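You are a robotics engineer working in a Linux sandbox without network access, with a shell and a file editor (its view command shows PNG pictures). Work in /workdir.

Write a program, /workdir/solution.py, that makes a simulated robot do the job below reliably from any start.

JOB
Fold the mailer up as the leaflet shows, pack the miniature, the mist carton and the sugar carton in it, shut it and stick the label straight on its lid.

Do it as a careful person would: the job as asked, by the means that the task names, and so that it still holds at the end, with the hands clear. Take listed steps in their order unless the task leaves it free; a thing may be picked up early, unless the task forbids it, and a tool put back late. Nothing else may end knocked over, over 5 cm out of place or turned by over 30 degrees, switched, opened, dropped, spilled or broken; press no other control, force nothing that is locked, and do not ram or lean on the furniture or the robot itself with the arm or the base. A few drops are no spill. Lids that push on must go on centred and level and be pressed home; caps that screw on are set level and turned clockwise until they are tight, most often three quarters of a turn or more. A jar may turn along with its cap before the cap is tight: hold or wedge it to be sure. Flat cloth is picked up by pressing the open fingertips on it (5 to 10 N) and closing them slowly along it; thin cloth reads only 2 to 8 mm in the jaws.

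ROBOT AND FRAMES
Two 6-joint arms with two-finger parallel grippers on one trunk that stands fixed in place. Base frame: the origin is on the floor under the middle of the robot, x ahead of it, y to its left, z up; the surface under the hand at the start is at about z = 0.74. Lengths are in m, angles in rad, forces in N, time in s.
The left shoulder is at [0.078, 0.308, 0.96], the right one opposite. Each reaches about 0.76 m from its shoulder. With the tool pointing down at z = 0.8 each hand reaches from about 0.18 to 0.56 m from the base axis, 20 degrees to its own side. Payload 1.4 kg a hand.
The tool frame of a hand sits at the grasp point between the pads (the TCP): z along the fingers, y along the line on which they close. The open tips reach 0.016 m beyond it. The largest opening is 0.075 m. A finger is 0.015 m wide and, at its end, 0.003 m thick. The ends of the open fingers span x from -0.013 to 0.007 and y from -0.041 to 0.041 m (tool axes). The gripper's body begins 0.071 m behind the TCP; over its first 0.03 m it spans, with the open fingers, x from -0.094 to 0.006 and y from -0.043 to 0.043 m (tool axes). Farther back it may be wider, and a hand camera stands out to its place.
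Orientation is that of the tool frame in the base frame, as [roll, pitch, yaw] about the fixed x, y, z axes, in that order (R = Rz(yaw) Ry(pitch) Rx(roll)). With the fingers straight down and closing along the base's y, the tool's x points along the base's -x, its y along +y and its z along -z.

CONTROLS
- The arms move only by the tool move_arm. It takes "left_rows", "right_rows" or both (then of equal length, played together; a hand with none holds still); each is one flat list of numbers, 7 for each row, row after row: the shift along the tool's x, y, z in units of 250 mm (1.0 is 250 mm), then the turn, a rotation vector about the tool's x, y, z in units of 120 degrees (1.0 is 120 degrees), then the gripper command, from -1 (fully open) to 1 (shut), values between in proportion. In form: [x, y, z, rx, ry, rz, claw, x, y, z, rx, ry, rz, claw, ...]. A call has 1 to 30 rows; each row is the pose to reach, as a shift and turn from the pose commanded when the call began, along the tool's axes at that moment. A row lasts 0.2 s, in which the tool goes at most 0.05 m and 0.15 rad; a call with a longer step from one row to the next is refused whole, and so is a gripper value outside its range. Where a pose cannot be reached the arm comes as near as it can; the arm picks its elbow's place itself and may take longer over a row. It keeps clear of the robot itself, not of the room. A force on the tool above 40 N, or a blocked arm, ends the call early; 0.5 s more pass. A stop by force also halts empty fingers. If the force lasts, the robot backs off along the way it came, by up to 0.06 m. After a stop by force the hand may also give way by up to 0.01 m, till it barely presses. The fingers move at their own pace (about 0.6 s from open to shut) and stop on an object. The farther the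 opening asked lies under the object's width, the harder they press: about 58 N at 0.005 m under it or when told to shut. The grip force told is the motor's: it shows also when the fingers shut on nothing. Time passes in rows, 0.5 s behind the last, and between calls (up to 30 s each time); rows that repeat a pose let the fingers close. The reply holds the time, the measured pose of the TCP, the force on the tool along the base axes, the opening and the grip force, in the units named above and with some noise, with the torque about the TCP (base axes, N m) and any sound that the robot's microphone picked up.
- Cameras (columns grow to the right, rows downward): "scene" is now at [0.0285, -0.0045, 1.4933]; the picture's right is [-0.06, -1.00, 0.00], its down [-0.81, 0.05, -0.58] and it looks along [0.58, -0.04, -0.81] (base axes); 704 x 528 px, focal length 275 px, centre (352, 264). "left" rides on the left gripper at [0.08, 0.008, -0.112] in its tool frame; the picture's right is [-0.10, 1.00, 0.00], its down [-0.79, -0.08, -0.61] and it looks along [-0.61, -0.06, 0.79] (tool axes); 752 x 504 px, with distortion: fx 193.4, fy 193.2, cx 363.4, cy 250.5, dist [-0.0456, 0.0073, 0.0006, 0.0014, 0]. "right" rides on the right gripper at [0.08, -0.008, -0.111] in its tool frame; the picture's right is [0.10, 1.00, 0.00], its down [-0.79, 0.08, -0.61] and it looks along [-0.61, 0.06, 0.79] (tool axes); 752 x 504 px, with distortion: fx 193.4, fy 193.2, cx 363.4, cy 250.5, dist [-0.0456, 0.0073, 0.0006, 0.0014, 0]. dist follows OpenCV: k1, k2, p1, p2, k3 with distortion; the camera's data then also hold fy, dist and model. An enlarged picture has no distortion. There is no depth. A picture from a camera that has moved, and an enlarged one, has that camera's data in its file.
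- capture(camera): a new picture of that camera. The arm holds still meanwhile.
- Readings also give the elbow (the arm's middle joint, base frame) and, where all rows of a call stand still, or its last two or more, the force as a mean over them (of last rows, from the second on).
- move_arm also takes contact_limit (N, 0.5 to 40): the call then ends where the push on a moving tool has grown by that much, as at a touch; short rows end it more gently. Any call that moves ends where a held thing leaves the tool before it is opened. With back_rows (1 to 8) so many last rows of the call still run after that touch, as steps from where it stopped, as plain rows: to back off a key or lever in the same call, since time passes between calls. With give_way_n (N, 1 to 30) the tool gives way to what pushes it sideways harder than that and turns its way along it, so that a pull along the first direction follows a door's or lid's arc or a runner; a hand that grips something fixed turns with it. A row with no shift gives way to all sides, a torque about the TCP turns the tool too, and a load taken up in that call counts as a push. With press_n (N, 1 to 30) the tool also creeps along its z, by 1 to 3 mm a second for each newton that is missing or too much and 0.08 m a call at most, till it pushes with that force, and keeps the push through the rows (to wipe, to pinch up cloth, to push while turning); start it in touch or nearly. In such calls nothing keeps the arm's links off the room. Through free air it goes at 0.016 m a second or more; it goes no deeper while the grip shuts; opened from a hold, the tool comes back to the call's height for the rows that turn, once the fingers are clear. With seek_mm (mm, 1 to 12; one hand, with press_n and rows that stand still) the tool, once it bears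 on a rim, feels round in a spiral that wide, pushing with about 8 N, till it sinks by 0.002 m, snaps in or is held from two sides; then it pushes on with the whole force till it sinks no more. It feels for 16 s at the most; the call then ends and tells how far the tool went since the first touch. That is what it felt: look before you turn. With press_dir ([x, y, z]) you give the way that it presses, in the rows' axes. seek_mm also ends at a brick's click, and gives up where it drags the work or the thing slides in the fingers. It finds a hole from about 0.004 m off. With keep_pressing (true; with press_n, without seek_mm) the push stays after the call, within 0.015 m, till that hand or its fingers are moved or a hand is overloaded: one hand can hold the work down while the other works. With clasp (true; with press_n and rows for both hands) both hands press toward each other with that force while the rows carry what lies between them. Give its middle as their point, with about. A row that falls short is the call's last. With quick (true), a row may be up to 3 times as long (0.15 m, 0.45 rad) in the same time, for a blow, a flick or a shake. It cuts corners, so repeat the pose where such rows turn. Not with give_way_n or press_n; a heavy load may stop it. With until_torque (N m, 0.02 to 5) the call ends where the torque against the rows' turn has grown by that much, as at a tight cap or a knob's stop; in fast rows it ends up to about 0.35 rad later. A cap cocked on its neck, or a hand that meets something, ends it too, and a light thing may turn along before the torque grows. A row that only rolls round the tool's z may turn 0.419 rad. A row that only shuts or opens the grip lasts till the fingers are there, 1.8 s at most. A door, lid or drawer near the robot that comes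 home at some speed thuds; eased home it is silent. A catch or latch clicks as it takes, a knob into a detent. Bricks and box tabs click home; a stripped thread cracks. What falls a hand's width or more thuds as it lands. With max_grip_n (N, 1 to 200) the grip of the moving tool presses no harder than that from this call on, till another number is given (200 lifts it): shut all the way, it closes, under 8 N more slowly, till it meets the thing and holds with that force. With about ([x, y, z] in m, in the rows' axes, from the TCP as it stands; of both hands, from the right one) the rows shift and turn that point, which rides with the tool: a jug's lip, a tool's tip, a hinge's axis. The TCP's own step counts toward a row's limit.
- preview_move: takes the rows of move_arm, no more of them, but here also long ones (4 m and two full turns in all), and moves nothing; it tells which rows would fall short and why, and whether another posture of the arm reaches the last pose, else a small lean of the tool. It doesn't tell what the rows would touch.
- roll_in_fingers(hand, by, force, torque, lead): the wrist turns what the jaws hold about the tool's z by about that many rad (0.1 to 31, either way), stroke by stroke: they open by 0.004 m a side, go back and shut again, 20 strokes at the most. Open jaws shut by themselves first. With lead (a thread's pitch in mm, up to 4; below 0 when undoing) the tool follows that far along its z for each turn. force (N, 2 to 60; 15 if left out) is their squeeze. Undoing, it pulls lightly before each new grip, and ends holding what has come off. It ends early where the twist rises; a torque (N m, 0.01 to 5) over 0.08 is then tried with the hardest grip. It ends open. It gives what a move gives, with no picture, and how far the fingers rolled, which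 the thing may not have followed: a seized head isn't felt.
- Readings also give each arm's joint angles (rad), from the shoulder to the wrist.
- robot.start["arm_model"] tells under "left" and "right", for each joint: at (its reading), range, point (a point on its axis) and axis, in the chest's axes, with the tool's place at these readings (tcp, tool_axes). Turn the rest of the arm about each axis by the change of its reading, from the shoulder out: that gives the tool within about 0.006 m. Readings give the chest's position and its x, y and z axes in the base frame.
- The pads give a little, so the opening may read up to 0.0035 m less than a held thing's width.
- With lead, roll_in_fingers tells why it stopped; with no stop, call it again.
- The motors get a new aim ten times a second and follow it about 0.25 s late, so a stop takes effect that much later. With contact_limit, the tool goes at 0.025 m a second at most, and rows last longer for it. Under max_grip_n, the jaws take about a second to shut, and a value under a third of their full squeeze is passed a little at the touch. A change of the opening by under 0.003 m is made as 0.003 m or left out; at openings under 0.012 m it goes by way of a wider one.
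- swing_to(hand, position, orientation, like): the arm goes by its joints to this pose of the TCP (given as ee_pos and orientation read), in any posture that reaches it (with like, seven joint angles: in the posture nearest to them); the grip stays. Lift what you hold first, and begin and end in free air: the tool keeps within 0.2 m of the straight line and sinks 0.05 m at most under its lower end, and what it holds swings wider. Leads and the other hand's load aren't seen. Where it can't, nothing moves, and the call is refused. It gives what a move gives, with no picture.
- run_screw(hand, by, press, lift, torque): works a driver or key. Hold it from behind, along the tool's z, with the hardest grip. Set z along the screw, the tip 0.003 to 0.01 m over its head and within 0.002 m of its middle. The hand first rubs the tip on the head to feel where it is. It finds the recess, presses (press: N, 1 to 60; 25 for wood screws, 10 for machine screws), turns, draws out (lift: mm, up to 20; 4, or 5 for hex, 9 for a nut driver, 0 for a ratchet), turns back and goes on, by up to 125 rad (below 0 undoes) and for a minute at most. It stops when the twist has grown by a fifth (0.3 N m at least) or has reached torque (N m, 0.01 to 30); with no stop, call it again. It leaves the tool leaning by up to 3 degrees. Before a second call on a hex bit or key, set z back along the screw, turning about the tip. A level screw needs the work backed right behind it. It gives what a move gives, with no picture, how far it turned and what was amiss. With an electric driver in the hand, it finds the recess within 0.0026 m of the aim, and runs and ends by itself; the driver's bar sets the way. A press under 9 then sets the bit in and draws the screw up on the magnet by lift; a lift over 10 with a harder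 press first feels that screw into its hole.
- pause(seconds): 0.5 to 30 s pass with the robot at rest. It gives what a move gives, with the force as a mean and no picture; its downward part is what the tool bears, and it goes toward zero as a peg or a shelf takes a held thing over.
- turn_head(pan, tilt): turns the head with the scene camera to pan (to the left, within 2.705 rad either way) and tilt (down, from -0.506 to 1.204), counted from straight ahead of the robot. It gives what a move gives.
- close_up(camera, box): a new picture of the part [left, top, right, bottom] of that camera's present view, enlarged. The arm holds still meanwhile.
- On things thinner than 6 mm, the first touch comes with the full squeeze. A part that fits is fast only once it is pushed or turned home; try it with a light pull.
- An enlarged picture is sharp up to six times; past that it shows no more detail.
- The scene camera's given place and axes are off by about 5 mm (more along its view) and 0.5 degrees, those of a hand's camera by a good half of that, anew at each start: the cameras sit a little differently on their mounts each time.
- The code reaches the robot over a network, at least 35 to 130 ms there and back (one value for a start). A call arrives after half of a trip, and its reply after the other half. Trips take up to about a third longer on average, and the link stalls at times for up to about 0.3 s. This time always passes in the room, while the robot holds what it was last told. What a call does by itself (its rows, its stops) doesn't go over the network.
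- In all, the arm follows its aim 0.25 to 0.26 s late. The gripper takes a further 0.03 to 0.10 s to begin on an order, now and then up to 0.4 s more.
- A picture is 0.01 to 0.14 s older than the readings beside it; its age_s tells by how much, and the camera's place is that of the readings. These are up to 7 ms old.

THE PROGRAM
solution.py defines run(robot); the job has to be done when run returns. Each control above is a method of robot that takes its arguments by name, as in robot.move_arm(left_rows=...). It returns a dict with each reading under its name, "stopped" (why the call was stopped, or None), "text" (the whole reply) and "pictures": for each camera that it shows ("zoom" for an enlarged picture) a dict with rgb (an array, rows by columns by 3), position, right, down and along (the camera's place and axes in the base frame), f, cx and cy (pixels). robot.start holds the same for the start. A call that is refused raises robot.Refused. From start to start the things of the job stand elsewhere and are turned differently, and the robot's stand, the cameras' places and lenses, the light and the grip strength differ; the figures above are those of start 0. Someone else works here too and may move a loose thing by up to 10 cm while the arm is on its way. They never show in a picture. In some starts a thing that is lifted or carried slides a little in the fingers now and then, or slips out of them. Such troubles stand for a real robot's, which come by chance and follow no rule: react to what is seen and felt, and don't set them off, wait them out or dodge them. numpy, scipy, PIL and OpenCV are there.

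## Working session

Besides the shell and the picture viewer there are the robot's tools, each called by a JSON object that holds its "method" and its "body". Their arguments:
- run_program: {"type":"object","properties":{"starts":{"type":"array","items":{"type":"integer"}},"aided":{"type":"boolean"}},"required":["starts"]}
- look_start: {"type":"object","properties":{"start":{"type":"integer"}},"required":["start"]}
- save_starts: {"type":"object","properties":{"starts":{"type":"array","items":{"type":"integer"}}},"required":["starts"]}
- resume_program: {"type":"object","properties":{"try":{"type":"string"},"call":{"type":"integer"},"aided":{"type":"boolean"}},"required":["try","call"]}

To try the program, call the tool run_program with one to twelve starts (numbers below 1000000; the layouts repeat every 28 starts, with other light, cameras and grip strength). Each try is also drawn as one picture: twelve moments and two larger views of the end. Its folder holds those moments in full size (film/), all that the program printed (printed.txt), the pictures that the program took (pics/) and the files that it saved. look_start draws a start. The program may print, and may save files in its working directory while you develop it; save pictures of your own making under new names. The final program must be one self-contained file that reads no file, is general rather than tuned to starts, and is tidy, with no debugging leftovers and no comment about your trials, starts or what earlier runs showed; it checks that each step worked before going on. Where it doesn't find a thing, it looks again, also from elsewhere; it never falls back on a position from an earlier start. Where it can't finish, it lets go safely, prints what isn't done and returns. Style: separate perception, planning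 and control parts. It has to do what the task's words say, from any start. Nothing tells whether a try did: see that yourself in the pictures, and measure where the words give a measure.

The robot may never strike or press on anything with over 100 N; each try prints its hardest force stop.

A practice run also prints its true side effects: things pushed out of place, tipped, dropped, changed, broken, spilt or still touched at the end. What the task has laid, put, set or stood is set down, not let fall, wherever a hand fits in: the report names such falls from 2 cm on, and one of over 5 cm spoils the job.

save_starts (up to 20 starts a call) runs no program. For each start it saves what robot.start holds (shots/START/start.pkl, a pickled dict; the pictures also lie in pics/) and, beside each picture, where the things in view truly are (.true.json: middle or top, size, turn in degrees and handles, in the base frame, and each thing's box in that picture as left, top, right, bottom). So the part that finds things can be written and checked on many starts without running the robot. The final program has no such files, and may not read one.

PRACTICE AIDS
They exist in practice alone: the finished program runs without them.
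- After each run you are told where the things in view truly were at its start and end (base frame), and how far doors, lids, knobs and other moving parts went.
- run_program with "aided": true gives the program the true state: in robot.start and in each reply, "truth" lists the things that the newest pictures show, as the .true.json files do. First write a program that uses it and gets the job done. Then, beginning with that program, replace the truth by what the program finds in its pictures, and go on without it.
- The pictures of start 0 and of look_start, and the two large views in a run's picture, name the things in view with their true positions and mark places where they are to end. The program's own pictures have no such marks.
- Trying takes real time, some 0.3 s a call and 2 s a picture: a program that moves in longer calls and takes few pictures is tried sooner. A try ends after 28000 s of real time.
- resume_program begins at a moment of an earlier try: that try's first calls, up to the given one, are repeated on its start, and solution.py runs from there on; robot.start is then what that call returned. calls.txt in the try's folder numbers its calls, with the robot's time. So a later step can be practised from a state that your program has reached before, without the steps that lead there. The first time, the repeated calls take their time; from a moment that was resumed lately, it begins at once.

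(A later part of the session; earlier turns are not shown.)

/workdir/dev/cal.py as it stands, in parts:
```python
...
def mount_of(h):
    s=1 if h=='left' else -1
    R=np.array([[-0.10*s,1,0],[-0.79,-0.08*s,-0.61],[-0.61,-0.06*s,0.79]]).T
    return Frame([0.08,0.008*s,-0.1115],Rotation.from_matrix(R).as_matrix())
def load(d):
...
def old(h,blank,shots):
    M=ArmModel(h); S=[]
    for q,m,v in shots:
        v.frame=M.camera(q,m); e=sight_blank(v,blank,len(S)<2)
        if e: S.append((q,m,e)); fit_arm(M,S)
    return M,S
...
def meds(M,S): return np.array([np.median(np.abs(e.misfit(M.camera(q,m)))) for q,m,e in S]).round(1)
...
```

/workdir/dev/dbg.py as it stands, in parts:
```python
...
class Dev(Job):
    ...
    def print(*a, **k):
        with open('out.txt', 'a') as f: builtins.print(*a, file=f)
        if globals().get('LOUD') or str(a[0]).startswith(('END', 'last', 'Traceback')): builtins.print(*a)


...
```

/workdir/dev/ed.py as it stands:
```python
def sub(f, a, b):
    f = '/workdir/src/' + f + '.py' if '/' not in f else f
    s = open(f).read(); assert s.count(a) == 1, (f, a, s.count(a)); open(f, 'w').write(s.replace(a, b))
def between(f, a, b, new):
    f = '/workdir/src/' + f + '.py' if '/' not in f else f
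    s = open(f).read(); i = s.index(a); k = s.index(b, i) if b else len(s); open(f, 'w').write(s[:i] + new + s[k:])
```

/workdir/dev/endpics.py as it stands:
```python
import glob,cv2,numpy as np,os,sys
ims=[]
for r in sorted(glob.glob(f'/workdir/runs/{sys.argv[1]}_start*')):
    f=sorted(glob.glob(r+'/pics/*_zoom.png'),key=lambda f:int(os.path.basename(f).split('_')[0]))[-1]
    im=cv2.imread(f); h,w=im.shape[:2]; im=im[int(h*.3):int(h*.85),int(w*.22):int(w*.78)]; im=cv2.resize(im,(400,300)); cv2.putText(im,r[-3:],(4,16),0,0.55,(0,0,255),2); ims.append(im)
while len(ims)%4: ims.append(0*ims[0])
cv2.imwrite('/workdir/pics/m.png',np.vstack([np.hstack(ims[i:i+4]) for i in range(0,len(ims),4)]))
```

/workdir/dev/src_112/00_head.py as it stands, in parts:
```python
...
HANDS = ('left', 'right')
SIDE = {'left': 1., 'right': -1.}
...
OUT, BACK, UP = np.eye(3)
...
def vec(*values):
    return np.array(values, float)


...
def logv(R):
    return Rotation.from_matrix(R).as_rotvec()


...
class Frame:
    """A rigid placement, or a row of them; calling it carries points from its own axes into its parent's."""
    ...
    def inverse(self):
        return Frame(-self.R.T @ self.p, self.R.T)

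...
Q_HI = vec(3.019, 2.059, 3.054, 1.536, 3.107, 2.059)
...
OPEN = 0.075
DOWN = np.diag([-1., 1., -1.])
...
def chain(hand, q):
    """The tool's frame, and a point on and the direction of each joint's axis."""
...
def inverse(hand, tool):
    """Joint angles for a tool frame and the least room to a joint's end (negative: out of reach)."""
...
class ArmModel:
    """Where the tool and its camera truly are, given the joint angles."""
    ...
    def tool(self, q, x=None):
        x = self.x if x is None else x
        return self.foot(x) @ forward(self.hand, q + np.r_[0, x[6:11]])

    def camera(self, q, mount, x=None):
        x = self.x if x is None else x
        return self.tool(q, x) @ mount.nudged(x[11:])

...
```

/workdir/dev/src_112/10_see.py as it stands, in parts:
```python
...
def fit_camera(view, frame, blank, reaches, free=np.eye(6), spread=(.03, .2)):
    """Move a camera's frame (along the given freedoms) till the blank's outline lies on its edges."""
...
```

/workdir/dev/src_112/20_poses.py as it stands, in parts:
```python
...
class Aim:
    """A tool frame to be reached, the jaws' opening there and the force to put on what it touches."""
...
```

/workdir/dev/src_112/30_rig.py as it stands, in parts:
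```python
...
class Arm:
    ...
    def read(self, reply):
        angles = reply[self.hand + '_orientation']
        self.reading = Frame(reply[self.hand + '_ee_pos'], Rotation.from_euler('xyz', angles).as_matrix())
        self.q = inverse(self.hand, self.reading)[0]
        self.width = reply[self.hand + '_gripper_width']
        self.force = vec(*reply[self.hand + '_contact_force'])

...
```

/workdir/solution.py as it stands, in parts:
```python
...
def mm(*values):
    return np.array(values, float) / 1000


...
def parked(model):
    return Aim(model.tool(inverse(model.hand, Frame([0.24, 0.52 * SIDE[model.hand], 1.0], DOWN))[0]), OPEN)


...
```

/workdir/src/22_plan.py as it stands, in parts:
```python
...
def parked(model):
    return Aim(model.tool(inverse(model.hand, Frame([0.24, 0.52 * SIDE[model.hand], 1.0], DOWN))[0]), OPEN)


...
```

```bash
cd /workdir && cat > dev/calposes.py <<'E'
__name__='x'
exec(open('dev/cal.py').read())
seen=set(); D=[]
for d in sorted(glob.glob('runs/1*_start*'))[::-1]:
    s=d.split('start')[1]
    if s not in seen and os.path.exists(d+'/pics/005_zoom.png') and os.path.exists(d+'/pics/004_scene.png'): seen.add(s); D.append(d)
k=int(sys.argv[1]); R=[]; t=time.time()
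for d in D[k::2]:
    if time.time()-t>480: break
    try: blank,out=load(d)
    except Exception as e: print(d,e); continue
    for h in HANDS:
        if len(out[h])<4: continue
        M,S=old(h,blank,out[h]); P=[]
        for q,m,v in out[h]:
            G,e2,hits=fit_camera(v,M.camera(q,m),blank,(6,4,3)); P.append((q,G.p,G.R,hits))
        R.append((d,h,M.x,meds(M,S),P))
pickle.dump(R,open(f'dev/calposes{k}.pkl','wb')); print(len(R),len(D))
E
export OMP_NUM_THREADS=1 OPENBLAS_NUM_THREADS=1; python3 dev/calposes.py 0 & python3 dev/calposes.py 1; wait; cat > /tmp/a.py <<'E'
import pickle,numpy as np
np.set_printoptions(precision=3,suppress=True,linewidth=190)
R=pickle.load(open('dev/calposes0.pkl','rb'))+pickle.load(open('dev/calposes1.pkl','rb'))
R.sort(key=lambda r:-r[3].mean()); print(np.percentile([r[3].mean() for r in R],[10,50,90,97]))
for r in R[:10]: print(r[0],r[1],r[3],r[2][6:11])
E
python3 /tmp/a.py
```

```text
72 73
73 73
[0.386 0.478 0.55  0.585]
runs/116_start536 left [1.4 0.8 1.3 0.5 0.9 1.2 2.2 0.9 0.7] [ 0.044 -0.043  0.134  0.006  0.028]
runs/111_start471 left [0.3 0.7 0.5 0.4 0.3 0.9 2.4 0.7 0.3] [ 0.022  0.001 -0.064  0.007  0.033]
runs/112_start516 left [0.7 0.6 0.5 0.5 0.7 0.4 1.5 0.8 0.5] [ 0.025 -0.012  0.058  0.054 -0.03 ]
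runs/110_start440 left [0.7 0.6 0.5 0.5 0.7 0.4 0.9 0.6] [0.017 0.002 0.049 0.018 0.007]
runs/102_start22 right [0.5 0.5 0.4 0.6 0.5 0.5 0.8 1.  0.5] [ 0.026 -0.001  0.032 -0.011  0.043]
runs/102_start355 right [0.4 0.6 0.5 0.6 0.4 0.7 0.8 0.8 0.4] [ 0.028 -0.003  0.028  0.024 -0.028]
runs/112_start504 right [0.3 0.6 0.5 0.2 0.6 1.  0.6 0.9 0.5] [ 0.016  0.006  0.008  0.024 -0.05 ]
runs/109_start428 right [0.4 0.5 0.6 0.5 0.3 0.7 0.7 0.7 0.7] [ 0.019  0.007 -0.006  0.005 -0.013]
runs/102_start26 left [0.3 0.4 0.6 0.5 0.5 0.6 0.6 1.2 0.4] [ 0.014 -0.011 -0.032 -0.019 -0.005]
runs/102_start25 left [0.3 0.6 0.5 0.6 0.5 0.6 0.6 0.9 0.5] [0.024 0.003 0.045 0.017 0.062]
```

```bash
cd /workdir && cat > /tmp/a.py <<'E'
__name__='x'
exec(open('dev/cal.py').read())
R=pickle.load(open('dev/calposes0.pkl','rb'))+pickle.load(open('dev/calposes1.pkl','rb')); R.sort(key=lambda r:-r[3].mean())
def grav(h,q):
    T,P,A=chain(h,q); c=T(vec(0,0,-0.1)); return np.cross(A,c-P)@UP
def fit(r,kind,sig):
    d,h,x0,_,P=r; M=ArmModel(h); m=mount_of(h); Q=np.array([p[0] for p in P]); prev=np.vstack([[-.78,.16,1.58,1.41,1.57,-.78],Q[:-1]])
    feat={'none':np.zeros_like(Q),'gain':Q-Q.mean(0),'grav':np.array([grav(h,q) for q in Q]),'lash':np.sign(Q-prev),'sq':(Q-Q.mean(0))**2,'gsign':np.sign([grav(h,q) for q in Q])}[kind]
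    def res(v):
        out=[]
        for (q,p,Rm,_),f in zip(P,feat):
            C=M.camera(q+f*v[17:],m,v[:17])@m.inverse(); T=Frame(p,Rm)@m.inverse(); out.append(np.r_[C.p-T.p,0.1*logv(C.R@T.R.T)]*1000)
        return np.array(out)
    S=np.r_[M.SPREAD,[sig]*6]; v=least_squares(lambda v:np.r_[res(v).ravel()/0.7,v/S],np.r_[x0,np.zeros(6)],x_scale=S,xtol=1e-3,ftol=1e-3).x
    return np.sqrt((res(v)[:,:3]**2).sum(1).mean()),v,res(v)
print(fit(R[0],'none',1)[2].round(1))
for kind,sig in (('none',1),('gain',.03),('grav',.2),('lash',.01),('sq',.03),('gsign',.01)):
    e,v,_=fit(R[0],kind,sig); O=[fit(r,kind,sig) for r in R[3::14]]
    print(kind,round(e,2),v[17:],v[6:9],'| others',np.mean([o[0] for o in O]).round(2),np.mean([o[1][17:] for o in O],0),np.std([o[1][17:] for o in O],0))
E
python3 /tmp/a.py
```

```text
[[-0.7  0.9 -1.   0.4  0.7 -0.2]
 [ 0.5  0.5  0.7  0.1  0.6  0.7]
 [ 1.6  1.5 -0.  -0.9  0.5  0.1]
 [-0.  -1.8  0.  -0.3  0.3 -0.7]
 [-2.8 -2.   0.3  0.1 -0.4  0.1]
 [-3.1 -0.   0.4 -0.2  0.2 -0.2]
 [ 4.8 -2.2 -0.4  0.3 -1.1 -1.5]
 [-1.   1.9  1.3  0.6  0.3  0.3]
 [ 0.7  1.2 -1.1  0.5 -0.   0.3]]
none 2.8 [0. 0. 0. 0. 0. 0.] [ 0.024 -0.027  0.128] | others 1.29 [0. 0. 0. 0. 0. 0.] [0. 0. 0. 0. 0. 0.]
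gain 2.11 [-0.03  -0.006  0.004  0.003  0.004 -0.004] [ 0.023 -0.056  0.135] | others 0.93 [-0.008 -0.002 -0.007 -0.008 -0.006 -0.002] [0.005 0.004 0.005 0.004 0.01  0.001]
grav 2.63 [-0.    -0.038  0.034 -0.152 -0.057 -0.231] [ 0.007 -0.026  0.135] | others 1.11 [-0.    -0.048 -0.004 -0.084 -0.054 -0.013] [0.    0.025 0.017 0.043 0.066 0.029]
lash 2.76 [-0.001 -0.001  0.     0.     0.    -0.004] [ 0.022 -0.029  0.129] | others 0.85 [-0.003 -0.001 -0.002 -0.002 -0.002 -0.001] [0.001 0.001 0.001 0.001 0.002 0.001]
sq 2.37 [ 0.02  -0.038  0.022 -0.019  0.02   0.004] [ 0.021 -0.033  0.133] | others 1.07 [-0.008  0.004  0.005 -0.016 -0.003  0.   ] [0.018 0.008 0.003 0.01  0.01  0.001]
gsign 2.69 [-0.    -0.006  0.004  0.002 -0.002 -0.005] [ 0.025 -0.018  0.124] | others 1.2 [ 0.    -0.003 -0.002 -0.    -0.002 -0.002] [0.    0.002 0.001 0.001 0.001 0.001]
```

```bash
cd /workdir && cat > /tmp/e.py <<'E'
exec(open('dev/ed.py').read())
sub('22_plan', '''    return Aim(model.tool(inverse(model.hand, Frame([0.24, 0.52 * SIDE[model.hand], 1.0], DOWN))[0]), OPEN)
''', '''    q = inverse(model.hand, Frame([0.24, 0.52 * SIDE[model.hand], 1.0], DOWN))[0]
    return Aim(model.tool(np.minimum(q, Q_HI - 0.08 - np.r_[0, model.x[6:11]])), OPEN)
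''')
E
python3 /tmp/e.py; grep -n "^\[14\]\|#9[0-9][0-9] \|^ *9[89][0-9] \|^ *10[0-9][0-9] " runs/116_start541/printed.txt | tail -22 | cut -c1-200; grep -h "label" runs/116_start5*/printed.txt | cut -c1-120 | head -40
```

```text
(no output)
```

```bash
cd /workdir && tail -22 runs/116_start541/out.txt | cut -c1-200; for d in runs/116_start5*; do echo $d $(grep -h "label (" $d/out.txt | sed 's/array//;s/np.float64//' | cut -c1-64); done
```

```text
 915 side top 20 L(e -2,-7,-4 L 1,-1,-19 w30) 
   lag/extra  -2/-0.1 2/0.2 -4/-0.1 0/0.0 -1/-0.4 2/-0.3 2/-0.1 -1/-0.4 2/-0.2 4/0.5
 941 tucked R(e 3,4,4 L -1,7,-4 w52) Lid=59 Fl=115 
#943 STOP stopped in row 3 (right hand): the held thing left the tool; the commanded pose is now the measured one
 946 astride R(e 0,3,3 L -1,2,-8 w50) 
 949 67 R(e -0,2,-2 L 0,-3,-3 w72) Lid=69 Fl=105 wL=116 
   lag/extra  -6/-1.0 -7/-1.0 -3/-1.0
 962 home R(e 3,-4,-5 L -0,0,-19 w72) Lid=92 Fl=88 |1,-4,-1
 965 park wL=101 |1,-4,-1
 968 park |1,-4,-1
== 14 the label state971 t=1051
 974 obs wL~90
 977 obs wL~90 wR~90
#987 slid 6/6 to [ 0.403 -0.02 ] -80
 988 park |7,17,8
 991 park |7,17,8
 994 obs moved 7,16,8
 1015 obs wL~90 wR~90
#1016 held label (array([-0.0029, -0.0055,  0.    ]), np.float64(1.5211857245896991))
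 1040 obs wL~90 wR~90
#1073 label (array([0.0017, 0.0032, 0.    ]), np.float64(-1.900015682541863))
last state 1073 t 1214.9
runs/116_start521 #1227 held label (([ 0.0032, -0.0062, 0. ]), (-0.31988404700 #1284 label (([0.0001, 0.0005, 0. ]), (1.1804673163915567))
runs/116_start532 #1062 held label (([ 0.001 , -0.0013, 0. ]), (0.488045167671 #1119 label (([0.0042, 0.0039, 0. ]), (-1.9687210040102343))
runs/116_start533 #1002 held label (([-0.0026, -0.0081, 0. ]), (1.352718395020 #1061 label (([-0.0016, 0.0011, 0. ]), (-0.3920609102239467
runs/116_start534 #1092 held label (([ 0.0014, -0.0078, 0. ]), (0.508069235620 #1151 label (([0.0043, 0.002 , 0. ]), (-1.2260079334643166))
runs/116_start535 #1023 held label (([ 0.0019, -0.0068, 0. ]), (1.149715040522 #1080 label (([0.0049, 0.0001, 0. ]), (-1.1138785421804585))
runs/116_start536
runs/116_start537 #1038 held label (([-0.0022, -0.0087, 0. ]), (1.969530704967 #1095 label (([0.0001, 0.0022, 0. ]), (-0.20435599061804055))
runs/116_start538 #1055 held label (([ 0.0001, -0.0068, 0. ]), (1.075209926118 #1114 label (([ 0.0019, -0.0001, 0. ]), (-0.1885948804026753
runs/116_start539 #1137 held label (([ 0.0001, -0.0032, 0. ]), (0.655581708556 #1196 label (([ 0.0014, -0. , 0. ]), (-1.0140265356775444
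runs/116_start540 #1098 held label (([ 0.0004, -0.0065, 0. ]), (0.594960175088 #1155 label (([0.0014, 0.0002, 0. ]), (-1.6108701645919297))
runs/116_start541 #1016 held label (([-0.0029, -0.0055, 0. ]), (1.521185724589 #1073 label (([0.0017, 0.0032, 0. ]), (-1.900015682541863))
runs/116_start542 #1002 held label (([-0.0025, -0.0076, 0. ]), (2.506908325318 #1061 label (([-0.0022, 0.0013, 0. ]), (0.07563466335025737
```

```bash
cd /workdir && python3 dev/endpics.py 116 && python3 dev/final.py && cp solution.py dev/sol_117.py
```

```text
unused local holds ['width']
unused local follow ['most', 'speed']
unused local lies_flat ['panel']
unused local label_offset ['expected']
2635 lines; longest 149
```

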